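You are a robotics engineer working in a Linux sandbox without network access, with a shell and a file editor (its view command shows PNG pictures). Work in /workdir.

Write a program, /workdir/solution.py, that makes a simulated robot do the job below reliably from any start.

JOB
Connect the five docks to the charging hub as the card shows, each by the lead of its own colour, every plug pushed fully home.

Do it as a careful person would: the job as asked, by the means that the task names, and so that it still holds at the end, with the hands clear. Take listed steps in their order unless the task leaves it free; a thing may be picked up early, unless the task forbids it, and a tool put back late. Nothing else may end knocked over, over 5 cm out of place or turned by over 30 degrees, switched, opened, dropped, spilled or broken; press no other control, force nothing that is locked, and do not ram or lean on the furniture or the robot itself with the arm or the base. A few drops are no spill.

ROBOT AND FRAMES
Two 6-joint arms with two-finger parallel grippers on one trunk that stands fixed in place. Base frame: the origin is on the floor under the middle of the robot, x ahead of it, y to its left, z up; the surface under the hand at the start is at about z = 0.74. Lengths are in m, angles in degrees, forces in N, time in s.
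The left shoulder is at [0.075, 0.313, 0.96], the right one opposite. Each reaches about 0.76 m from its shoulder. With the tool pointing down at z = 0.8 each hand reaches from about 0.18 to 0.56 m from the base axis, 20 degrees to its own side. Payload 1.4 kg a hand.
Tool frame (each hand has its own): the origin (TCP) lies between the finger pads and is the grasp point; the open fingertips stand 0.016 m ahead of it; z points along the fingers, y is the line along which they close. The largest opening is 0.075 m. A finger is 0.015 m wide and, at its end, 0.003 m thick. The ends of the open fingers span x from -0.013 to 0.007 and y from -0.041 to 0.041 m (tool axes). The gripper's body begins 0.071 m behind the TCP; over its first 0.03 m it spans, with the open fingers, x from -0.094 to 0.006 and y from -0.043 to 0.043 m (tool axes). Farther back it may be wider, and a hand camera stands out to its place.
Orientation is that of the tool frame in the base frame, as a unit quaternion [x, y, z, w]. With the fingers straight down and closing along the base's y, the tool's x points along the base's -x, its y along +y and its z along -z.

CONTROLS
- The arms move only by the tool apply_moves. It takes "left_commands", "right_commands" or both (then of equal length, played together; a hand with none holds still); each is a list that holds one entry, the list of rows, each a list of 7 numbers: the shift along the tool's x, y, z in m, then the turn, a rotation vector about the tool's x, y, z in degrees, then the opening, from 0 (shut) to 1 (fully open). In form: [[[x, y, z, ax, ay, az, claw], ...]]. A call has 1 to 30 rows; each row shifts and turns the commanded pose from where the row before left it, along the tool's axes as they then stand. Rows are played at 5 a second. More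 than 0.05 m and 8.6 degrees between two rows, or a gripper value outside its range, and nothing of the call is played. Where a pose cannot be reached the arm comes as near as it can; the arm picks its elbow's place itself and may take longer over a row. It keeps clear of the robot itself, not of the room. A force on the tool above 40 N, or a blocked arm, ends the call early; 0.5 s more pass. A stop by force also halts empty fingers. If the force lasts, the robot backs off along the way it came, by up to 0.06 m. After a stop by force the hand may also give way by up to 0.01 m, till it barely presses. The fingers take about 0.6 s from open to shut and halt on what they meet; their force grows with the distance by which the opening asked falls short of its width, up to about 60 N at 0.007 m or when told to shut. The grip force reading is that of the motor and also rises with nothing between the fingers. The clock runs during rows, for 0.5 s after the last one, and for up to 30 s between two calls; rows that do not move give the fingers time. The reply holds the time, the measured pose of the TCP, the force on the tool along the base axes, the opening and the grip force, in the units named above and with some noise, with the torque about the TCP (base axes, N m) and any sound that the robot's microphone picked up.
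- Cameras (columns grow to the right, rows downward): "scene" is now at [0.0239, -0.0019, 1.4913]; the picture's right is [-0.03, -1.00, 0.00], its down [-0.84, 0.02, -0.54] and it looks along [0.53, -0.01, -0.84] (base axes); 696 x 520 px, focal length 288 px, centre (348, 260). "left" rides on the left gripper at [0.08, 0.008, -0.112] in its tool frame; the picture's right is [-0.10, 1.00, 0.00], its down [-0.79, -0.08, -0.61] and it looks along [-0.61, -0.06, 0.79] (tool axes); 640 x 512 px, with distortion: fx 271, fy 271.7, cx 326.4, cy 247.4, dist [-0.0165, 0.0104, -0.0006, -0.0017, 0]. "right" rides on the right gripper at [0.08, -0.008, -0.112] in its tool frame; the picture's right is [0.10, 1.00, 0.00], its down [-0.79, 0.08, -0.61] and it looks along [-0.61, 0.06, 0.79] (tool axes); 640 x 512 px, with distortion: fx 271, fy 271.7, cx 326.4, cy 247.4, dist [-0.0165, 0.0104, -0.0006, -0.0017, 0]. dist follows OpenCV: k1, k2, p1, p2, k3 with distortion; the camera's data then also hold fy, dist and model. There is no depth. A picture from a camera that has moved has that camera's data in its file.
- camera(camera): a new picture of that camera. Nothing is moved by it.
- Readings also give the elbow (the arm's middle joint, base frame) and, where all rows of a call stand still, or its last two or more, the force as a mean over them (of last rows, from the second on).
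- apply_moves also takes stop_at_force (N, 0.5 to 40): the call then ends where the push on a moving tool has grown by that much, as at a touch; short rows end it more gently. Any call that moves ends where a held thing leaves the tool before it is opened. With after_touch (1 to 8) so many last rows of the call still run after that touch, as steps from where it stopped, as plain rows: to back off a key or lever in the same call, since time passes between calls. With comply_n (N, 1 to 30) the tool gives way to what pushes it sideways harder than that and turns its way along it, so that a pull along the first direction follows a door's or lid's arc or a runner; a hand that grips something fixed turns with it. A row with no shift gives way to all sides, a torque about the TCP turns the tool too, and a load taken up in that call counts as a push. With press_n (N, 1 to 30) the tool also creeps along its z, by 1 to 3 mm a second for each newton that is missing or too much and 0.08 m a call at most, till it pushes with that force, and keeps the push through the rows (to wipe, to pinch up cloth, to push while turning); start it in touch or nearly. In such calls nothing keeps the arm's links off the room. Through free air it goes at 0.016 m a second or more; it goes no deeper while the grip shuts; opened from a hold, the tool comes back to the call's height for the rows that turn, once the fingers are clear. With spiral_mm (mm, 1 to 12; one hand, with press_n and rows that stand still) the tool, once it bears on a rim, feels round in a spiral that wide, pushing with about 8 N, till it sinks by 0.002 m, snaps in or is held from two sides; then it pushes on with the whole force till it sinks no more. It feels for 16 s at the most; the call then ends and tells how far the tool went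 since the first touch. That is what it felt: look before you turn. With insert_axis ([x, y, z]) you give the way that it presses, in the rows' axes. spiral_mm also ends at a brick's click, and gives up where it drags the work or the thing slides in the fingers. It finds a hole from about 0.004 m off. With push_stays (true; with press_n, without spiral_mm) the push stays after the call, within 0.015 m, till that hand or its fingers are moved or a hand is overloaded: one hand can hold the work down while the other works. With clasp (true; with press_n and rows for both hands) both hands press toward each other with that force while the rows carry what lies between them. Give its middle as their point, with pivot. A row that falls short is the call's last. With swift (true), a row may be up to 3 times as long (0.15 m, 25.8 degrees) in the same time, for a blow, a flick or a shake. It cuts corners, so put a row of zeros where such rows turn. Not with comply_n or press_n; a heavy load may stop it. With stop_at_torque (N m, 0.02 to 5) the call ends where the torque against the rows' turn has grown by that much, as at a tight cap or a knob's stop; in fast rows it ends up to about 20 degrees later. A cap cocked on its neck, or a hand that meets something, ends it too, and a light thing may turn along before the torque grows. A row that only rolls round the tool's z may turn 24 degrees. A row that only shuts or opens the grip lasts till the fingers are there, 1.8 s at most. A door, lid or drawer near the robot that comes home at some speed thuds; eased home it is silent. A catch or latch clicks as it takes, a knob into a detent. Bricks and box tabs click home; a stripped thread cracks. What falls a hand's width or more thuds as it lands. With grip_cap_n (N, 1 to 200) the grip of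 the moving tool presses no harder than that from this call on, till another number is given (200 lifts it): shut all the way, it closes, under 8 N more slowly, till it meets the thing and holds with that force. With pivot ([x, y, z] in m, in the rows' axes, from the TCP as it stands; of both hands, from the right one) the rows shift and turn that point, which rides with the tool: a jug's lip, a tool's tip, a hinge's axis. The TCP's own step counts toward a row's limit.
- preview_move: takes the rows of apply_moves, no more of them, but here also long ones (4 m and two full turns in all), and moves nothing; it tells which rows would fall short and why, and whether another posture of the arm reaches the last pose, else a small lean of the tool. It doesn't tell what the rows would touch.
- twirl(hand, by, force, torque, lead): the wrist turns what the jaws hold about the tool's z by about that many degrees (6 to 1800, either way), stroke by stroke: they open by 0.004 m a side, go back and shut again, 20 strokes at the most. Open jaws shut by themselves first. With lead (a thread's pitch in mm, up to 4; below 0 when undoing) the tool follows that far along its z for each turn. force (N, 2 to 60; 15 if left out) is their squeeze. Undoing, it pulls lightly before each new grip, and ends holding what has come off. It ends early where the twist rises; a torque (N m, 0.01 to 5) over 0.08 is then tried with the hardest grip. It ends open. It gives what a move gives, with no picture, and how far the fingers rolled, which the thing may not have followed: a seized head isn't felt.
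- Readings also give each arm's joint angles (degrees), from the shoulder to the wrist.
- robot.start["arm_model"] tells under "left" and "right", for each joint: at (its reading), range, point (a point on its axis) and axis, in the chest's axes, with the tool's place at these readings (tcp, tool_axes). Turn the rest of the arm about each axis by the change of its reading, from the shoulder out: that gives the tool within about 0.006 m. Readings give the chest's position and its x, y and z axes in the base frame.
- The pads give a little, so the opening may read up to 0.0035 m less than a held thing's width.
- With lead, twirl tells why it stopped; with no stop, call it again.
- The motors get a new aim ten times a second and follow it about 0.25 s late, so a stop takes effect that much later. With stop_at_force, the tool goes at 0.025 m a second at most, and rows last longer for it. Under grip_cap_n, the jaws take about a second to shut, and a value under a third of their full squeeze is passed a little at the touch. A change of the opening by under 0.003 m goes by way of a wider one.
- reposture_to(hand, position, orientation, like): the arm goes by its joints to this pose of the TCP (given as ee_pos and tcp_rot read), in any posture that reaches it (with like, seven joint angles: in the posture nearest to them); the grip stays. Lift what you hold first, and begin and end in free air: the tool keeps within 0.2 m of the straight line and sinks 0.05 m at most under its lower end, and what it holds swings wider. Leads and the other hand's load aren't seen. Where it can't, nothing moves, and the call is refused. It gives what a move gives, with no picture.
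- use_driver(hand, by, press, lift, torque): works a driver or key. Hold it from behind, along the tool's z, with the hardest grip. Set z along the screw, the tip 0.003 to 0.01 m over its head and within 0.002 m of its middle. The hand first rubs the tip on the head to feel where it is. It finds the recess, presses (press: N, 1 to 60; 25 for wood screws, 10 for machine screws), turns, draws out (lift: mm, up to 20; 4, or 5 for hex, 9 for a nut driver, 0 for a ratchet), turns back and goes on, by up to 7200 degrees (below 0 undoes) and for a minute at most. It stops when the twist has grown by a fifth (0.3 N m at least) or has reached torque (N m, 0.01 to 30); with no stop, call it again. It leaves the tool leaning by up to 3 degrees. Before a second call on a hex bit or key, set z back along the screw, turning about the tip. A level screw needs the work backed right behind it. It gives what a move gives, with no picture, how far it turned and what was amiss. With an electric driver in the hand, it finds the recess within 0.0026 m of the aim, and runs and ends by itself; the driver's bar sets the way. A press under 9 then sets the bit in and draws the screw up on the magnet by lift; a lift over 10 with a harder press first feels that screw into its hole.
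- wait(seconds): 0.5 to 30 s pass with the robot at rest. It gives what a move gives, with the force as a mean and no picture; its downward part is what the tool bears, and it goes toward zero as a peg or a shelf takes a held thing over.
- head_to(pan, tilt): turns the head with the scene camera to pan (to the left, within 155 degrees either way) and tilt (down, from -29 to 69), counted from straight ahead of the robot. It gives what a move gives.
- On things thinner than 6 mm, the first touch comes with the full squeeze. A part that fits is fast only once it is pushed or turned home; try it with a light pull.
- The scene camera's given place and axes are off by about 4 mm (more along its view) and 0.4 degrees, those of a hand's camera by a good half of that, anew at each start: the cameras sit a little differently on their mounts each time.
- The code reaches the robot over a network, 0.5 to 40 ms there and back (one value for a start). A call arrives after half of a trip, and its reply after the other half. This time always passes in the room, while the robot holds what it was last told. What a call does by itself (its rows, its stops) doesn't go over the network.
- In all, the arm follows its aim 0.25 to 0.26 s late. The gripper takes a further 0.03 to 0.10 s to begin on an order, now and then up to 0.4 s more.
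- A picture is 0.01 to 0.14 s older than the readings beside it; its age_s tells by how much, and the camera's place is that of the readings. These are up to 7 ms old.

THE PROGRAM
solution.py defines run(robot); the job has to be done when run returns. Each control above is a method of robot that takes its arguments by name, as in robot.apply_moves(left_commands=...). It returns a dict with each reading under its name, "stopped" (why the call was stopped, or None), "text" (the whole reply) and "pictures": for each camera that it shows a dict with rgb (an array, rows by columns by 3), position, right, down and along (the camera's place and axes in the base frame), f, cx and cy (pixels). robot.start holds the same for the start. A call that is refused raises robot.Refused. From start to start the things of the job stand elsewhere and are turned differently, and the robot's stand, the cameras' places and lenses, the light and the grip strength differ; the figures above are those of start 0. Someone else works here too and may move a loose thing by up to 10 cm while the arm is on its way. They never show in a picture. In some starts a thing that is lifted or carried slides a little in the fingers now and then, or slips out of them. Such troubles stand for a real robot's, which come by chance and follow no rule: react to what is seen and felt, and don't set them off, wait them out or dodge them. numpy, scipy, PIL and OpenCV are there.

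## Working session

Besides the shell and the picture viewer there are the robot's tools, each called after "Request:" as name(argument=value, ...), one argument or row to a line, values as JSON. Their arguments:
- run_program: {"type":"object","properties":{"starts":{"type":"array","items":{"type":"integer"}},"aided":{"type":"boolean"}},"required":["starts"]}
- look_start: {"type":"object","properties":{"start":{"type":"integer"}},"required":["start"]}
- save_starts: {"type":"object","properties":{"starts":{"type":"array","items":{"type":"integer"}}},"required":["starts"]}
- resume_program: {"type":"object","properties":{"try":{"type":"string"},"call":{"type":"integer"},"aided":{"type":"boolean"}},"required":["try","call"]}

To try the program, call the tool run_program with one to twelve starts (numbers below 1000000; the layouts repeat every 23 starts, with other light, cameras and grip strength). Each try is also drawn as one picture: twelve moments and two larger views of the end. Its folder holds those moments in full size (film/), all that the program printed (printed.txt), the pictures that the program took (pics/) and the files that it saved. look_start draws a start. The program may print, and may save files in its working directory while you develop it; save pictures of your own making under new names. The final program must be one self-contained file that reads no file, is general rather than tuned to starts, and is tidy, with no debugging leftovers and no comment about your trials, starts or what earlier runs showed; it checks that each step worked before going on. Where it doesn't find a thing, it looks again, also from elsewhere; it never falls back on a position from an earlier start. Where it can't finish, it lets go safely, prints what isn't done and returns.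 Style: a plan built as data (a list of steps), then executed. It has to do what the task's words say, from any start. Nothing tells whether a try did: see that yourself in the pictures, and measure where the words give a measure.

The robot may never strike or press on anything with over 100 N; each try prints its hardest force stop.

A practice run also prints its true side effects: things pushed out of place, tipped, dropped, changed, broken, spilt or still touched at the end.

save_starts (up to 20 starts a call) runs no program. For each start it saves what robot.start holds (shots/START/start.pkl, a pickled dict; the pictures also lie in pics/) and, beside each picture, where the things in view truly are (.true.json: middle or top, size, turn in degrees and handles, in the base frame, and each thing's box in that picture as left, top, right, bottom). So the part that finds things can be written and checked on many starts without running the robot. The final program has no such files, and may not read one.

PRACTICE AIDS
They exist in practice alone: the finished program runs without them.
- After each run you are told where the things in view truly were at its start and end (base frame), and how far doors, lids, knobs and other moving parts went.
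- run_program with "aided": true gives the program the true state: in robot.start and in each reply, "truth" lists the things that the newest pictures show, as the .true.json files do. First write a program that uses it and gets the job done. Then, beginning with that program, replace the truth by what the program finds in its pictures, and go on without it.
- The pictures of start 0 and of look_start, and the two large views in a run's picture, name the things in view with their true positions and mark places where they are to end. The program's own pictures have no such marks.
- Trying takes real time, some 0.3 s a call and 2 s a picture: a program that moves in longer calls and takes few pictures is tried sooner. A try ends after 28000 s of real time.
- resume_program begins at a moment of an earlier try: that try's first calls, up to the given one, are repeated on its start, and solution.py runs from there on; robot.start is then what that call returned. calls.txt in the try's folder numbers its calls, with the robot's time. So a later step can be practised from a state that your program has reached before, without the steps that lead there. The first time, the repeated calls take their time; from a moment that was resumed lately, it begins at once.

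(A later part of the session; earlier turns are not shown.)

```bash
cd /workdir; ls; ls src dev old; wc -l src/*; cat src/a_geom.py
```

```text
__pycache__
dev
old
pics
runs
shots
solution.py
src
start0
dev:
aims.py
base.py
build.sh
creep.py
env.sh
exp1.py
exp2.py
exp3.py
exp4.py
fake.py
fit1.py
fit2.py
fit3.py
fit4.py
fric.py
fric2.py
front.npy
kin.py
lib.py
m0.png
m1.png
m2.png
m3.png
mont.py
poses.pkl
pushes.py
sets.py
sheet.py
show.py
t1.py
t2.py
t3.py
t4.py
t5.py
t6.py
t7.py
t8.py
truth.py
u1.py
u2.py
u3.py
u4.py
u5.py
u6.py
u7.py
v.png
v006.pkl
vis.py
w1.py
w2.py
w3.py
wrap.py

old:
src1
src_run010

src:
a_geom.py
b_view.py
b_wcard.py
b_xleads.py
c_arm.py
d_plan.py
e_job.py
  228 src/a_geom.py
  285 src/b_view.py
   67 src/b_wcard.py
  253 src/b_xleads.py
  358 src/c_arm.py
  177 src/d_plan.py
  303 src/e_job.py
 1671 total
from collections import namedtuple
from itertools import permutations

import numpy as np
import cv2
from scipy.sparse.csgraph import dijkstra
from scipy.spatial.transform import Rotation

TABLE_Z = 0.74
UP = np.array([0.0, 0.0, 1.0])

# Hue, its half-width and the saturation of each colour.
COLOURS = {"blue": (216, 18, 0.66), "red": (0, 12, 0.68), "yellow": (45, 11, 0.74),
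           "orange": (23, 9, 0.76), "green": (125, 28, 0.47)}

# The charging station in its own frame: the origin is at the foot of the hub's front face,
# x leads into the sockets, y to the left.
DOCK_Y = {"blue": 0.302, "red": 0.222, "yellow": 0.142, "orange": -0.142, "green": -0.222}
PORT_Y = {1: 0.064, 2: 0.032, 3: 0.0, 4: -0.032, 5: -0.064}
DOCK_SIZE = np.array([0.109, 0.0653, 0.0454])
HUB_SIZE = np.array([0.08, 0.18, 0.056])
DOCK_ROUNDING = 0.0032
SOCKET_Z = 0.0293
DIGIT_Z = 0.0453
DOCK_SOCKET = {"blue": "flat", "red": "flat", "yellow": "round", "orange": "flat", "green": "round"}
TABLE = (np.array([-0.2, -0.55]), np.array([0.5, 0.635]))
WALL_Y = 0.69

# Length, width and height of the plugs' bodies, and how far their metal tongues stand out.
PLUG_SIZE = {"hub": np.array([0.0274, 0.0176, 0.0116]), "dock": np.array([0.0274, 0.0136, 0.0116])}
PLUG_ROUNDING = 0.0015
TONGUE = {"wide": 0.0095, "flat": 0.0065, "round": 0.0105}

# Strokes (mm) of the printed digits and of the sockets' rims.
DIGITS = {
    1: [[(-4.3, 3.4), (-0.3, 5.8), (0, 5.8), (0, -5.2)], [(-4.3, -5.4), (3.5, -5.4)]],
    2: [[(-4.1, 3), (-3.1, 5), (-0.4, 5.8), (2.2, 5), (3.1, 2.8), (1.9, 0.7), (-3.1, -3), (-4.3, -5.5), (3.6, -5.5)]],
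    3: [[(-4.3, 3.5), (-3, 5.3), (-0.5, 5.8), (2, 5.2), (3, 3.2), (1.7, 1), (-1.1, 0.3), (2, -0.3), (3.4, -2.7),
         (2.2, -5), (-0.5, -5.7), (-3.1, -5), (-4.5, -3.2)]],
    4: [[(2.1, -5.5), (2.1, 5.7), (1.2, 5.7), (-4.4, -3), (4.6, -3)]],
    5: [[(3.1, 5.7), (-3.4, 5.7), (-3.9, 0.2), (-2.2, 1.2), (0.1, 1.5), (2.5, 0.5), (3.5, -2), (2.5, -4.7),
         (-0.2, -5.7), (-2.9, -5), (-4.2, -3.3)]],
}
RIMS = {
    "wide": [[(-7, -3.2), (7, -3.2), (7, 3.2), (-7, 3.2), (-7, -3.2)]],
    "flat": [[(-5.2, -2.3), (5.2, -2.3), (5.2, 2.3), (-5.2, 2.3), (-5.2, -2.3)]],
    "round": [[(3.8 * np.cos(a), 3.8 * np.sin(a)) for a in np.linspace(0, 2 * np.pi, 33)]],
}

JOINTS = [0, 1, 3, 4, 5, 6]


# ---------------------------------------------------------------- geometry

def unit(v):
    return v / (np.linalg.norm(v, axis=-1, keepdims=True) + 1e-12)


def apply(matrix, vectors):
    vectors = np.asarray(vectors, float)
    return vectors @ matrix.T if matrix.ndim == 2 else (matrix @ vectors[..., None])[..., 0]


def rot(vector):
    """The matrix of a rotation vector, or of many."""
    vector = np.asarray(vector, float)
    return Rotation.from_rotvec(vector.reshape(-1, 3)).as_matrix().reshape(vector.shape + (3,))


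def about(axis, angle):
    return rot(np.multiply.outer(angle, np.eye(3)[axis]))


def rotvec(matrix):
    return Rotation.from_matrix(matrix.reshape(-1, 3, 3)).as_rotvec().reshape(matrix.shape[:-1])


def wrap(angle):
    return (angle + np.pi) % (2 * np.pi) - np.pi


def combinations(*choices):
    """One flat array for each argument, together running through all combinations."""
    return [grid.ravel() for grid in np.meshgrid(*choices, indexing="ij")]


def vectors(x, y, z):
    return np.stack(np.broadcast_arrays(x, y, z), -1).astype(float)


class Pose:
    """A place p and axes R (as columns), or many of them."""

    def __init__(self, p=(0, 0, 0), R=None):
        self.p = np.array(p, float)
        self.R = np.eye(3) if R is None else R

    def __mul__(self, other):
        return Pose(self(other.p), self.R @ other.R)

    def __call__(self, points):
        return apply(self.R, points) + self.p

    def __getitem__(self, index):
        return Pose(self.p[index], self.R[index])

    def inv(self):
        back = np.swapaxes(self.R, -1, -2)
        return Pose(-apply(back, self.p), back)

    def local(self, points):
        return apply(np.swapaxes(self.R, -1, -2), np.asarray(points) - self.p)

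    def shifted(self, step):
        return Pose(self.p + step, self.R)

    def moved(self, twist):
        """Shifted by twist[:3] and turned about its own origin by twist[3:], along the outer axes."""
        return Pose(self.p + twist[..., :3], rot(twist[..., 3:]) @ self.R)

    def twist_to(self, other):
        turn = rotvec(other.R @ np.swapaxes(self.R, -1, -2))
        return np.concatenate(np.broadcast_arrays(other.p - self.p, turn), -1)

    @property
    def yaw(self):
        return np.arctan2(self.R[..., 1, 0], self.R[..., 0, 0])


def hand_axes(heading, tilt):
    """Tool axes with the fingers down, leaning by tilt so that they point toward the heading."""
    return about(2, heading) @ about(1, -tilt) @ np.diag([-1.0, 1.0, -1.0])


def behind_box(eye, points, low, high):
    """Which points does the axis-parallel box hide from the eye?"""
    d = points - eye
    d = np.where(np.abs(d) < 1e-9, 1e-9, d)
    t1, t2 = (low - eye) / d, (high - eye) / d
    enter, leave = np.minimum(t1, t2).max(-1), np.maximum(t1, t2).min(-1)
    return (enter < leave) & (enter < 1) & (leave > 0)


def box_outline(size, rounding, eye, spacing):
    """Points, outward normals and tangents along the outline of a rounded box, in its own frame."""
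    half = np.asarray(size) / 2 - rounding
    points, normals, tangents = [], [], []
    for a in range(3):
        b, c = (a + 1) % 3, (a + 2) % 3
        for sb, sc in ((-1, -1), (-1, 1), (1, -1), (1, 1)):
            mid, normal = np.zeros(3), np.zeros(3)
            mid[b], mid[c] = sb * half[b], sc * half[c]
            normal[b], normal[c] = mid[c] - eye[c], eye[b] - mid[b]
            normal = unit(normal) * np.sign(normal[b] * sb + normal[c] * sc)
            if normal[b] * sb < 0 or normal[c] * sc < 0:
                continue
            n = max(2, int(2 * half[a] / spacing))
            along = ((np.arange(n) + 0.5) / n * 2 - 1) * half[a]
            points.append(mid + rounding * normal + along[:, None] * np.eye(3)[a])
            normals.append(np.tile(normal, (n, 1)))
            tangents.append(np.tile(np.eye(3)[a], (n, 1)))
    if not points:
        return np.zeros((3, 0, 3))
    return np.vstack(points), np.vstack(normals), np.vstack(tangents)


def robust_fit(residuals, x, prior, noise, rounds=4):
    """Minimise outlier-proof pixel residuals plus x' prior x. Returns x and what the data tell of it."""
    info = np.zeros((len(x), len(x)))
    for _ in range(rounds):
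        r = residuals(x)
        jac = np.array([(residuals(x + 1e-6 * e) - r) / 1e-6 for e in np.eye(len(x))]).T
        weight = 1 / (1 + (r / noise) ** 2) / (2 * noise) ** 2
        info = jac.T @ (jac * weight[:, None])
        x = x - np.linalg.solve(info + prior, jac.T @ (weight * r) + prior @ x)
    return x, info


class Chain:
    """Kinematics of one arm in the robot's base frame: a yaw, three pitches, a swing and a roll.

    Works on one set of joint angles or on many."""

    SCALE = np.array([1, 1, 1, 0.2, 0.2, 0.2])
    SQUARE = np.radians([0, 0, 90, 0, 90, 0])

    def __init__(self, model, chest):
        self.limits = np.radians(model["range"])[JOINTS]
        self.limits[2, 0] = np.radians(20)
        self.at = np.radians(model["at"])[JOINTS]
        self.points = chest(np.array(model["point"])[JOINTS])
        self.axes = unit(np.array(model["axis"])[JOINTS] @ chest.R.T)
        self.tool = chest * Pose(model["tcp"], Rotation.from_matrix(np.array(model["tool_axes"]).T).as_matrix())
        # In the square posture all axes are those of the base, and the whole arm lies in one plane.
        tool, jac, self.points = self.forward(self.SQUARE)
        self.points[:, 1] = tool.p[1]
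        self.at, self.axes, self.tool = self.SQUARE, np.round(jac[3:].T), Pose(tool.p, np.round(tool.R))
        self.wrist = np.r_[self.points[4, :2], self.points[5, 2]]

    def forward(self, q):
        """The tool's pose, its Jacobian and the places of the joints."""
        turns = rot((q - self.at)[..., None] * self.axes)
        link, points, axes = Pose(), [], []
        for i, (point, axis) in enumerate(zip(self.points, self.axes)):
            turn = turns[..., i, :, :]
            link = link * Pose(point - apply(turn, point), turn)
            points.append(link(point))
            axes.append(apply(link.R, axis))
        tool, points, axes = link * self.tool, np.stack(points, -2), np.stack(axes, -2)
        jac = np.concatenate([np.cross(axes, tool.p[..., None, :] - points), axes], -1)
        return tool, np.swapaxes(jac, -1, -2), points

    def inverse(self, goal):
        """Joint angles for the goal, and how far they stay from their limits (below zero: out of reach)."""
        wrist = goal(self.tool.local(self.wrist)) - self.points[0]
        yaw = np.arctan2(wrist[..., 1], wrist[..., 0])
        turn = about(2, -yaw) @ goal.R @ self.tool.R.T
        pitch = np.arctan2(-turn[..., 2, 0], turn[..., 0, 0])
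        swing, roll = np.arcsin(np.clip(turn[..., 1, 0], -1, 1)), np.arctan2(-turn[..., 1, 2], turn[..., 1, 1])
        # In the arm's plane, as complex numbers.
        foot, upper, fore, hand = np.diff(np.vstack([self.points[:4], self.wrist]), axis=0) @ [1, 0, -1j]
        span = np.hypot(wrist[..., 0], wrist[..., 1]) - 1j * wrist[..., 2] - foot - hand * np.exp(1j * pitch)
        cosine = (abs(span) ** 2 - abs(upper) ** 2 - abs(fore) ** 2) / (2 * abs(upper * fore))
        elbow = np.arccos(np.clip(cosine, -1, 1)) - np.angle(fore / upper)
        shoulder = np.angle(span / (upper + fore * np.exp(1j * elbow)))
        turns = np.stack([yaw, shoulder, elbow, wrap(pitch - shoulder - elbow), swing, roll], -1)
        q = self.at + turns * self.axes.sum(1)
        return np.clip(q, *self.limits.T), np.minimum(q - self.limits[:, 0], self.limits[:, 1] - q).min(-1)
```

```bash
cd /workdir; cat src/c_arm.py
```

```text
# ---------------------------------------------------------------- arms

# Friction leaves a joint behind its aim by PLAY, and by DRAG for each N m that it carries.
PLAY = np.radians([0.36, 0.39, 0.39, 0.65, 0.74, 0.78])
DRAG = np.radians([0, 0.1, 0.1, 0.24, 0, 0])
STIFFNESS = np.array([80.0, 80.0, 80.0, 10.0, 10.0, 10.0])
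POSE_SCATTER = np.r_[[0.0009] * 3, [0.0045] * 3]
SIDE_LANE = {"left": 0.46, "right": -0.38}

# Spheres (x, y, z, radius) in the tool's frame that cover the gripper's body, its motor and the camera.
HAND_SPHERES = np.array([(x, y, z, 0.012) for x in (-0.084, -0.044, -0.004) for y in (-0.033, 0, 0.033)
                         for z in (-0.078, -0.098)]
                        + [(-0.044, 0, -0.125, 0.04), (-0.044, 0, -0.166, 0.042), (0.04, 0, -0.13, 0.016),
                           (0.085, 0, -0.118, 0.028)])
# Points along the outer edges of a finger when the gripper is shut.
FINGER_POINTS = np.array([(x, y, z) for z, y, front in ((0.016, 0.003, -0.013), (0.004, 0.006, -0.02), (-0.008, 0.009, -0.028),
                                                        (-0.025, 0.014, -0.038), (-0.06, 0.025, -0.06))
                          for x in (0.007, front)])


def obstacles(table):
    """What the arms keep clear of, as boxes (low, high) with a padding."""
    found = [(low, high, 0) for low, high in station_boxes().values()]
    found += [((0.079, y, 0), (0.079, y, 0.24), 0.027) for y in DOCK_Y.values()]
    found += [((-1, WALL_Y, -1), (1, 1, 0.22), 0), ((-1, WALL_Y + 0.04, -1), (1, 1, 1), 0)]
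    card = table.card.pose_at(table.card.place)(Card.OUTLINE)
    found += [(card.min(0), card.max(0) + [0.05, 0, 0], 0.005)]
    found += [(plug.pose.p - [0.022, 0, 0], plug.pose.p, 0.009) for plug in table.seated.values()]
    return [np.array(part, float) for part in zip(*found)]


def distance_to(points, low, high, padding):
    """From each point to the nearest of the boxes."""
    outside = np.maximum(low - points[..., None, :], points[..., None, :] - high)
    return (np.linalg.norm(np.maximum(outside, 0), axis=-1) + np.minimum(outside.max(-1), 0) - padding).min(-1)


class Setback(Exception):
    """A step that did not work."""


class Calibration:
    """Running estimate of how the true hands differ from their readings.

    Unknowns: the shift and turn of the robot's base, and for each arm six joint offsets and four sags."""

    def __init__(self, station):
        self.station = station
        spread = np.radians([0.7, 1.5, 1.5, 1.7, 1.7, 1.7, 0.06, 0.06, 0.3, 0.3])
        self.cov = np.diag(np.r_[0.007, 0.007, 0.001, 0.006, spread, spread] ** 2)
        self.mean = np.r_[np.zeros(4), np.tile(np.radians([0, 0, 0, 0, 0, 0, 0.1, 0.06, 0.25, 0.2]), 2)]

    @property
    def base(self):
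        """The robot's base in the station's frame."""
        return Pose(self.mean[:3], about(2, self.mean[3])) * self.station.inv()

    def update(self, basis, twist, info):
        """Take in a twist from the expected pose to the seen one; info is the inverse of its covariance."""
        noise = np.linalg.inv(info + 1e-3 * np.eye(6)) + np.diag(POSE_SCATTER ** 2)
        gain = self.cov @ basis.T @ np.linalg.inv(basis @ self.cov @ basis.T + noise)
        self.mean = self.mean + gain @ twist
        self.cov = self.cov - gain @ basis @ self.cov
        self.cov = (self.cov + self.cov.T) / 2


class Arm:
    """One arm. Poses are true ones in the station's frame; q are true joint angles."""

    def __init__(self, rig, side):
        start = rig.robot.start
        self.rig, self.side = rig, side
        self.sign = 1 if side == "left" else -1
        self.share = slice(4, 14) if side == "left" else slice(14, 24)
        self.chain = Chain(start["arm_model"][side], Pose(start["chest position"], np.array(start["chest axes"]).T))
        self.aim = self.read()
        self.opening = 0.075
        self.mount = self.aim.inv() * View(start["pictures"][side]).camera
        self.aim_known = True
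        self.lags = np.zeros((2, 6))
        self.last_fix = (Pose(), np.zeros(6))
        self.held = None

    # Readings and what they mean

    def reading(self, name):
        return self.rig.state[f"{self.side}_{name}"]

    def read(self):
        return Pose(self.reading("ee_pos"), Rotation.from_quat(self.reading("tcp_rot")).as_matrix())

    @property
    def gap(self):
        return self.reading("finger_gap")

    @property
    def motors(self):
        return self.chain.inverse(self.read())[0]

    @property
    def q(self):
        motors = self.motors
        return motors + self.bend(motors)

    def weight_torques(self, q):
        tool, jac, joints = self.chain.forward(q)
        j = np.moveaxis(joints, -2, 0)
        loads = [(2, (j[1] + j[2]) / 2, 9), (3, (j[2] + j[3]) / 2, 9), (4, j[4], 4), (5, j[5], 3.5),
                 (6, tool([-0.04, 0, -0.09]), 7)]
        axes = np.swapaxes(jac[..., 3:, :], -1, -2)
        return sum((np.cross(place[..., None, :] - joints, -weight * UP) * axes).sum(-1) * (np.arange(6) < count)
                   for count, place, weight in loads)

    def bend(self, q):
        """By how much the true joint angles exceed the motors' ones."""
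        own = self.rig.calibration.mean[self.share]
        return own[:6] + self.weight_torques(q) * np.r_[0, own[6:], 0]

    def remainder(self, tool):
        """What the last picture showed beyond the calibration; it holds near where it was taken."""
        pose, twist = self.last_fix
        apart = pose.twist_to(tool) * Chain.SCALE
        return twist * np.exp(-(apart ** 2).sum(-1, keepdims=True) / 0.08 ** 2)

    def pose(self, q=None):
        tool = self.rig.calibration.base * self.chain.forward(self.q if q is None else q)[0]
        return tool.moved(self.remainder(tool))

    def solve(self, goal):
        """Joint angles that put the tool at the goal, and how far they stay from their limits."""
        return self.chain.inverse(self.rig.calibration.base.inv() * goal.moved(-self.remainder(goal)))

    def within_reach(self, pose):
        """The pose, with the fingers leaning away from the shoulder as far as it takes to reach it."""
        away = pose.p - self.rig.calibration.base(self.chain.points[0])
        turn = rotvec(hand_axes(np.arctan2(away[1], away[0]), np.radians(55)) @ pose.R.T)
        options = pose.moved(np.linspace(0, 1, 21)[:, None] * np.r_[0, 0, 0, turn])
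        return options[np.minimum(self.solve(options)[1], 0.1).argmax()]

    def clearance(self, q, gap):
        """How far the fingers, and how far the rest of the arm, keep from the station and the room."""
        base, room = self.rig.calibration.base, obstacles(self.rig.table)
        tool, _, joints = self.chain.forward(np.atleast_2d(q))
        tool, j = base * tool, base(np.moveaxis(joints, -2, 0))
        links = np.array([j[2] + share * (j[3] - j[2]) for share in (0.2, 0.4, 0.6, 0.8, 1)] + [j[4]])
        centres = np.vstack([tool(HAND_SPHERES[:, None, :3]), links])
        radii = np.r_[HAND_SPHERES[:, 3], np.full(len(links), 0.045)][:, None]
        body = (np.minimum(distance_to(centres, *room), centres[..., 2]) - radii).min(0)
        finger = FINGER_POINTS[:, None] + vectors(0, np.atleast_1d(gap) / 2, 0)
        points = [tool(finger), tool(finger * [1, -1, 1])]
        if self.held:
            points.append(tool(self.held.pose([(0.024, 0, 0), (-0.025, 0, 0)])[:, None]))
        return distance_to(np.vstack(points), *room).min(0), body

    def ease(self, goals, gap, room=0.002):
        """How easily the hand takes each of these poses, from 0 (not at all) to 1."""
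        q, margin = self.solve(goals)
        ease, gap = np.clip(margin / 0.25 - 0.15, 0, 1), np.broadcast_to(gap, margin.shape)
        reached = np.nonzero(ease)[0]
        for part in np.split(reached, np.arange(100, len(reached), 100)):
            if len(part):
                fingers, body = self.clearance(q[part], gap[part])
                ease[part] = np.clip(np.minimum((fingers - room) / 0.008, (body - 0.008) / 0.02), 0, ease[part])
        return ease

    # Moving

    def send(self, motors, opening=None):
        """Command these motor angles one after the other. False if the robot cut the move short."""
        self.opening = self.opening if opening is None else float(np.clip(opening, 0, 0.075))
        aims, last = [], self.aim
        for q in motors:
            aim = self.chain.forward(q)[0]
            twist = last.twist_to(aim)
            count = int(np.ceil(max(np.linalg.norm(twist[:3]) / 0.048, np.linalg.norm(twist[3:]) / 0.148, 1e-6)))
            aims += [last.moved(twist * (i + 1) / count) for i in range(count)]
            last = aim
        for first in range(0, len(aims), 30):
            rows = []
            for aim in aims[first:first + 30]:
                step = self.aim.inv() * aim
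                rows.append([float(v) for v in (*step.p, *np.degrees(rotvec(step.R)), self.opening / 0.075)])
                self.aim = aim
            reply = self.rig.call("apply_moves", **{f"{self.side}_commands": [rows]})
            if reply["stopped"] or "out of reach" in reply["text"]:
                self.aim, self.aim_known = self.read(), False
                return False
        return True

    def regain_aim(self):
        """After a stop the commanded pose is only roughly known; a move to a given pose makes it exact again."""
        if not self.aim_known:
            base = self.rig.calibration.base
            goal = base.inv() * self.within_reach(base * self.read().shifted(0.03 * UP))
            try:
                self.rig.call("reposture_to", hand=self.side, position=goal.p.tolist(),
                              orientation=Rotation.from_matrix(goal.R).as_quat().tolist(), like=self.reading("joint angles"))
                self.aim, self.aim_known = goal, True
            except self.rig.robot.Refused:
                pass

    def follow(self, path, opening=None, torques=0.0, free=True):
        """Move along joint angles, leading each joint by its friction and by the torques it is to exert.

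        Where the move is free of contact, what each joint falls short is learnt for the next moves."""
        start, lead = self.q, np.zeros_like(path) + torques / STIFFNESS
        self.lags *= np.exp(-np.abs(path - start).max() / 2)
        ways = [np.zeros(6)]
        for step in np.diff(np.vstack([start, path + lead]), axis=0):
            ways.append(np.clip(ways[-1] + step / 0.003, -1, 1))
        ways = np.array(ways[1:])
        shares = (1 + np.multiply.outer([-1, 1], ways)) / 2
        lead += ways * (PLAY + DRAG * np.abs(self.weight_torques(path))) + (shares * self.lags[:, None]).sum(0)
        motors = path - self.bend(path)
        aims = np.clip(motors + lead, *(self.chain.limits + [0.005, -0.005]).T)
        if not self.send([*aims, aims[-1]], opening):
            return False
        if free:
            self.lags = np.clip(self.lags + 0.7 * shares[:, -1] * (motors[-1] - self.motors), -0.025, 0.025)
        return True

    def lines(self, q, goals, step):
        """Joint angles along straight lines from q through the goals, slowing down at the end."""
        path = [q]
        for goal in goals:
            q, end = path[-1], self.solve(goal)[0]
            start = self.pose(q).p
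            count = int(np.ceil(max(np.linalg.norm(goal.p - start) / step, np.abs(end - q).max() / 0.13, 1e-6)))
            shares = np.r_[np.arange(1, count), [count - 0.3] * (goal is goals[-1]), count][:, None] / count
            path += list(self.solve(Pose(start + shares * (goal.p - start), self.pose(q + shares * (end - q)).R))[0])
        return np.array(path[1:])

    def go(self, *goals, opening=None, step=0.012, free=True):
        """Move in straight lines through the goals."""
        return self.follow(self.lines(self.q, goals, step), opening, free=free)

    def routes(self, q, goal, lift):
        """Ways from q to the goal, as lists of poses: straight, or by the lanes before and beside the station."""
        start = self.pose(q)
        height = max(start.p[2], goal.p[2], lift * (np.linalg.norm((goal.p - start.p)[:2]) > 0.04))
        lane, front = SIDE_LANE[self.side], -0.11

        def entry(end):
            x, y, _ = end.p
            return Pose([x, lane, height] if x > 0.02 else [min(x, front), y, height], end.R)

        rise, fall = (Pose([*end.p[:2], height], end.R) for end in (start, goal))
        corner = Pose([front, lane, height], self.pose((q + self.solve(goal)[0]) / 2).R)
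        if min(start.p[2], goal.p[2]) >= lift:
            yield [goal]
        for chosen in zip(*combinations(*[(False, True)] * 3)):
            vias = [rise] + [via for via, wanted in zip((entry(start), corner, entry(goal)), chosen) if wanted] + [fall]
            yield [self.within_reach(via) for via in vias
                   if min(np.linalg.norm(via.p - end.p) for end in (start, goal)) > 0.008] + [goal]

    def route(self, q, goal, gap, step, lift):
        """The shortest way to the goal that keeps clear, as joint angles."""
        best, least = None, np.inf
        for poses in self.routes(q, goal, lift):
            path = np.vstack([q, self.lines(q, poses, step)])
            places = self.pose(path).p
            fingers, body = self.clearance(path, gap)
            room = np.minimum(np.minimum(fingers, places[:, 2] - 0.016) + 0.008, body)
            wanted = np.minimum(*[room[i] + 0.15 * np.linalg.norm(places - places[i], axis=1) for i in (0, -1)])
            cramped = (np.minimum(wanted, 0.03) - room).max()
            if room.min() > min(room[0], room[-1], 0.008) - 0.004 and len(path) + 1500 * cramped < least:
                best, least = path[1:], len(path) + 1500 * cramped
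                if cramped < 0.002:
                    break
        if best is None:
            raise Setback(f"the {self.side} arm finds no clear way to {goal.p.round(2)}")
        return best

    def travel(self, *goals, opening=None, step=0.04, lift=0.1):
        """Move through the goals by ways that keep clear; long ways run at the height lift or above."""
        path = [self.q]
        for goal in goals:
            path += list(self.route(path[-1], self.within_reach(goal), max(self.opening, opening or 0, self.gap), step, lift))
        return self.follow(np.array(path[1:]), opening)

    def close(self):
        """Shut the fingers without easing the arm."""
        return self.send([self.chain.inverse(self.aim)[0]] * 3, 0)

    def open(self, opening):
        """Ease the arm and open the fingers."""
        self.held = None
        return self.send([self.motors + self.lags.mean(0)] * 3, opening)

    def park(self):
        """Take the hand up and to its own side, with the fingers open."""
        goal = Pose([0.24, self.sign * 0.42, 1.0], hand_axes(0, 0))
        if self.rig.table:
            return self.travel(self.rig.calibration.base * goal, opening=0.075)
        start, end = self.motors, self.chain.inverse(goal)[0]
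        count = int(np.abs(end - start).max() / 0.12) + 2
        return self.send([*np.linspace(start, end, count)[1:], end], 0.075)

    # Looking

    def look(self):
        """A picture whose camera pose is refined on the station where that is in view."""
        view = View(self.rig.call("camera", camera=self.side)["pictures"][self.side])
        view.blocked = gripper_mask(view, self.mount, self.gap, 4)
        view.fixed = self.refine(view)
        view.tool = self.pose()
        view.camera = view.tool * self.mount
        return view

    def refine(self, view):
        calibration, q = self.rig.calibration, self.q
        tool, jac, _ = self.chain.forward(q)
        tool, jac = calibration.base * tool, np.kron(np.eye(2), calibration.base.R) @ jac
        basis = np.zeros((6, len(calibration.mean)))
        basis[:3, :3], basis[:, 3] = np.eye(3), np.r_[np.cross(UP, tool.p), UP]
        basis[:, self.share] = np.c_[jac, (jac * self.weight_torques(q))[:, 1:5]]
        cov = basis @ calibration.cov @ basis.T + np.diag((1.5 * POSE_SCATTER) ** 2)
        prior = np.linalg.inv(cov)

        def camera_of(x):
            return tool.moved(x) * self.mount

        x, reaches = np.zeros(6), (8, 5, 3, 2)
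        if np.sqrt(np.diag(cov)[:3].max()) > 0.005:
            turns = [np.radians([0, 0, 0, a, b, c]) for a in range(-6, 7, 2) for b in (-4, 0, 4) for c in (-4, 0, 4)]
            shifts = np.stack(combinations(np.arange(-36, 37, 2), np.arange(-40, 41, 2)), -1)
            scores = dock_overlap(view, [camera_of(turn) for turn in turns], shifts)
            turn, shift = np.unravel_index(scores.argmax(), scores.shape)
            camera = camera_of(turns[turn])
            x = turns[turn].copy()
            x[:3] = camera.R[:, :2] @ shifts[shift] * camera.p[0] / camera.R[0, 2] / view.lens[0, 0]
            reaches = (12, 8, 5, 3, 2)
        x, info, agree = fit_station(view, camera_of, x, prior, reaches)
        LOG("fix", self.side, agree, (x[:3] * 1000).round(1), np.degrees(x[3:]).round(2), "chi %.1f" % (x @ prior @ x))
        if agree < 40 or x @ prior @ x > 40:
            return False
        calibration.update(basis, x + np.linalg.solve(info + 1e-3 * np.eye(6), prior @ x), info)
        now = calibration.base * self.chain.forward(self.q)[0]
        self.last_fix = (now, now.twist_to(tool.moved(x)))
        return True


class Rig:
    """The robot with its latest readings."""

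    def __init__(self, robot):
        self.robot, self.state, self.heard = robot, robot.start, ""
        self.calibration = self.table = self.active = None
        self.arms = {side: Arm(self, side) for side in ("left", "right")}

    def call(self, name, **arguments):
        reply = getattr(self.robot, name)(**arguments)
        if "left_ee_pos" in reply:
            self.state = reply
        self.heard += "".join(line + " " for line in reply["text"].splitlines() if line.startswith("heard"))
        return reply
```

```bash
cd /workdir; cat src/d_plan.py
```

```text
# ---------------------------------------------------------------- choosing a grip

# purpose is "insert", "shift" (lay the plug down at the poses in way) or "drag" (pull the cable along them).
Hold = namedtuple("Hold", "cost arm pose opening purpose way")
NO_HOLD = Hold(np.inf, None, None, None, None, None)
FRONT_CORNER, REAR_CORNER = np.array([-0.013, 0, 0.016]), np.array([0.007, 0, 0.016])
HOVER = 0.035 * UP
TILTS = np.radians([20, 25, 30, 35, 40])


def grip_pose(point, heading, tilt, ahead, height):
    """The hand with its fingertips reaching that far ahead of the point, and down to that height."""
    axes = hand_axes(heading, tilt)
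    place = point + about(2, heading)[..., 0] * np.asarray(ahead)[..., None] - apply(axes, FRONT_CORNER)
    place[..., 2] = height - apply(axes, REAR_CORNER)[..., 2]
    return Pose(place, axes)


def price(ease):
    return np.where(ease > 0, 2 * (1 - ease) ** 2, np.inf)


class Planner:
    """Finds the best grip for bringing one plug nearer to its socket."""

    def __init__(self, rig, colour, kind, socket):
        self.rig, self.table = rig, rig.table
        self.colour, self.kind, self.socket = colour, kind, socket
        self.failed = []

    def choose(self):
        plug = self.table.plug(self.colour, self.kind)
        best = NO_HOLD
        for least, search in ((0, self.to_insert), (2.5, self.to_shift), (3.5, self.to_drag)):
            if best.cost > least and (plug or search == self.to_drag):
                for arm in self.rig.arms.values():
                    hold = search(arm, plug)
                    if hold.cost + least < best.cost:
                        best = hold._replace(cost=hold.cost + least)
        return best

    def anchor(self):
        """The lead's other plug, if that is seated."""
        return next((plug for (colour, _), plug in self.table.seated.items() if colour == self.colour), None)

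    def grip_cost(self, arm, poses, widths, openings, clutter):
        """The cost of going down on these poses: reach, room, things under the fingers, earlier failures."""
        cost = price(np.minimum(arm.ease(poses, openings), arm.ease(poses.shifted(HOVER), openings)))
        along, share, side = combinations(np.linspace(-0.009, 0.009, 4), np.linspace(0, 1, 4), (-1, 1))
        across = side[:, None] * (widths / 2 + 0.004 + share[:, None] * (openings - widths) / 2)
        under = poses(vectors(along[:, None], across, 0.016))
        cost = cost + 4 * sample(clutter, self.table.cell(under)).mean(0)
        for pose in self.failed:
            cost = cost + 1.5 * np.exp(-((pose.twist_to(poses) / np.repeat([0.02, 0.25], 3)) ** 2).sum(-1))
        apart = np.linalg.norm(arm.pose().twist_to(poses.shifted(HOVER)) * Chain.SCALE, axis=-1)
        return cost + 0.3 * np.minimum(apart / 0.04, 1) + 0.2 * (arm is not self.rig.active)

    def plug_grips(self, arm, plug, turns, tilts):
        """Grips on the plug, the hand turned from it by turns; with their openings, tilts and costs."""
        turn, tilt = combinations(turns, tilts)
        skew = np.abs(np.sin(turn))
        bottom = np.clip(plug.corners()[:, 2].mean() - np.abs(plug.pose.R[2]) @ plug.size / 2, 0, 0.006)
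        poses = grip_pose(plug.pose.p, plug.pose.yaw + turn, tilt, np.full(len(turn), 0.007), bottom + 0.001)
        widths = plug.width + 0.7 * plug.size[0] * skew
        openings = widths + 0.013
        cost = self.grip_cost(arm, poses, widths, openings, self.table.clutter(but=plug))
        return poses, openings, tilt, cost + 4 * skew + np.abs(tilt - 0.47)

    def socket_cost(self, arm):
        """For each tilt, the cost of this arm's pushing the plug home."""
        poses = grip_pose(self.socket.p, 0 * TILTS, TILTS, 0 * TILTS, SOCKET_Z - 0.005)
        return price(arm.ease(poses, 0.018, room=-1))

    def to_insert(self, arm, plug):
        at_socket = self.socket_cost(arm)
        if plug.on_side or np.isinf(at_socket).all():
            return NO_HOLD
        poses, openings, tilt, cost = self.plug_grips(arm, plug, np.radians(np.arange(-30, 31, 10)), TILTS)
        cost += at_socket[np.searchsorted(TILTS, tilt)]
        best = cost.argmin()
        return Hold(cost[best], arm, poses[best], openings[best], "insert", None)

    def to_shift(self, arm, plug):
        turns = np.radians(np.r_[-30:31:15, 150:211:15])
        poses, openings, _, costs = self.plug_grips(arm, plug, turns, np.radians([0, 10, 20, 30, 40]))
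        if np.isinf(costs).all():
            return NO_HOLD
        spots, spot_cost = self.resting_places(plug)
        best = NO_HOLD
        for i in np.argsort(costs)[:5]:
            heading = np.arctan2(-poses[i].R[0, 1], poses[i].R[1, 1])
            heading += np.pi * (np.cos(heading - plug.pose.yaw) < 0)
            held = Pose(plug.pose.p, about(2, heading)).inv() * poses[i]
            leans = [(roll, rise) for roll in (-1, 1) for rise in (0.008, 0.02)] if plug.on_side else [(0, 0.001)]
            for roll, rise in leans:
                ends = (spots * Pose(R=about(0, roll)) * held).shifted(rise * UP)
                cost = (costs[i] + spot_cost + 20 * rise
                        + price(np.minimum(arm.ease(ends, openings[i]), arm.ease(ends.shifted(HOVER), openings[i]))))
                if len(cost) and cost.min() < best.cost:
                    best = Hold(cost.min(), arm, poses[i], openings[i], "shift", [ends[cost.argmin()]])
        return best

    def resting_places(self, plug):
        """The best free places from which an arm could take the plug straight to its socket, with their costs."""
        x, y, heading = combinations((-0.13, -0.1, -0.07), np.arange(-0.45, 0.55, 0.025), np.radians(np.arange(-90, 91, 22.5)))
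        places = vectors(x, y, plug.pose.p[2])
        cost = np.full(len(x), np.inf)
        for arm in self.rig.arms.values():
            at_socket = self.socket_cost(arm)
            if np.isfinite(at_socket).any():
                tilt = np.full(len(x), TILTS[(at_socket + np.abs(TILTS - 0.47)).argmin()])
                ease = np.min([arm.ease(grip_pose(places, heading + doubt, tilt, 0 * x + 0.007, 0.001), 0.032)
                               for doubt in (-0.25, 0.25)], 0)
                cost = np.minimum(cost, price(ease) + at_socket.min())
        crowd = cv2.GaussianBlur(self.table.clutter(but=plug), (0, 0), 6)
        way = places - plug.pose.p
        length = np.linalg.norm(way, axis=1)
        trailing = (unit(way) * about(2, heading)[..., 0]).sum(1) * np.minimum(length / 0.15, 1)
        cost += 5 * sample(crowd, self.table.cell(places)) + length + 0.2 * np.abs(wrap(heading - plug.pose.yaw)) - 0.3 * trailing
        if self.anchor():
            cost[np.linalg.norm(places - self.anchor().pose.p, axis=1) > 0.4] = np.inf
        best = np.argsort(cost)[:min(120, np.isfinite(cost).sum())]
        return Pose(places, about(2, heading))[best], cost[best] + 0.2

    def cable_lengths(self, points, plug):
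        """Roughly how much cable there is between each point and the wanted plug."""
        other = self.anchor() or next(iter(self.table.plugs[self.colour]), None)
        if not (plug or other):
            return np.zeros(len(points))
        nodes = np.vstack([(plug or other).pose(SLEEVE[1]), points])
        gaps = np.linalg.norm(nodes[:, None] - nodes, axis=-1)
        lengths = dijkstra(gaps * np.clip(gaps / 0.008, 1, 6) + 1e-6, indices=0)[1:]
        return lengths if plug else lengths.max() - lengths

    def to_drag(self, arm, plug):
        points, headings = self.table.cable_points(self.colour)
        if len(points) < 3:
            return NO_HOLD
        lengths = self.cable_lengths(points, plug)
        free = np.ones(len(points), bool)
        for other in self.table.plugs[self.colour]:
            free &= np.linalg.norm(points - other.pose.p, axis=1) > 0.035
        if self.anchor():
            free &= np.linalg.norm(points - self.anchor().pose.p, axis=1) > 0.12
        if not free.any():
            return NO_HOLD
        i, turn, tilt = combinations(np.nonzero(free)[0], np.radians([-25, 0, 25, 155, 180, 205]), np.radians([15, 30, 42]))
        keep = np.abs(wrap(headings[i] + turn)) < 1.8
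        i, turn, tilt = i[keep], turn[keep], tilt[keep]
        poses = grip_pose(points[i], headings[i] + turn, tilt, 0.02 * np.cos(tilt) - 0.004, -0.001)
        widths = np.full(len(i), 0.006)
        cost = self.grip_cost(arm, poses, widths, widths + 0.012, self.table.clutter())
        cost += 4 * lengths[i] + np.abs(np.sin(turn)) + 0.5 * np.abs(tilt - 0.4)
        for best in np.argsort(cost)[:min(20, np.isfinite(cost).sum())]:
            steps = self.drag_steps(points[i[best]], (plug.pose.p if plug else points[lengths.argmin()]), lengths[i[best]])
            way = Pose(poses[best].p + steps, np.tile(poses[best].R, (len(steps), 1, 1)))
            for tilt in (None, 0.4, 0.1):
                if tilt:
                    way.R[-1] = hand_axes(0.5 * wrap(headings[i[best]] + turn[best]), tilt)
                    way.p[-1] = grip_pose(points[i[best]] + steps[-1], 0.0, tilt, 0.015, 0.003).p
                if arm.ease(way, 0.018).min() > 0:
                    return Hold(cost[best], arm, poses[best], 0.018, "drag", [way[k] for k in range(len(steps))])
        return NO_HOLD

    @staticmethod
    def drag_steps(point, end, length):
        """Shifts of a pinched point that bring the cable's end out beside the station and then to the front."""
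        beside = end[0] > 0 or not -0.26 < end[1] < 0.34
        goal = np.array([-0.07, 0.43 if end[1] > 0 else -0.36, 0]) if beside else np.array([-0.11, end[1], 0])
        pull = (goal - end) * [1, 1, 0]
        pull += unit(pull) * 0.25 * length + unit((point - end) * [1, 1, 0]) * max(0.0, 0.07 - np.linalg.norm(pull))
        target = np.clip(point + pull, [-0.15, -0.49, 0], [0.3, 0.57, 1]) - point
        if beside:
            target[1] = np.sign(end[1]) * max(np.sign(end[1]) * target[1], np.abs(goal[1]) - np.abs(point[1]))
        return np.array([target * [0.25, 0.8, 0] + 0.02 * UP, target * [1, 1, 0] + 0.004 * UP])
```

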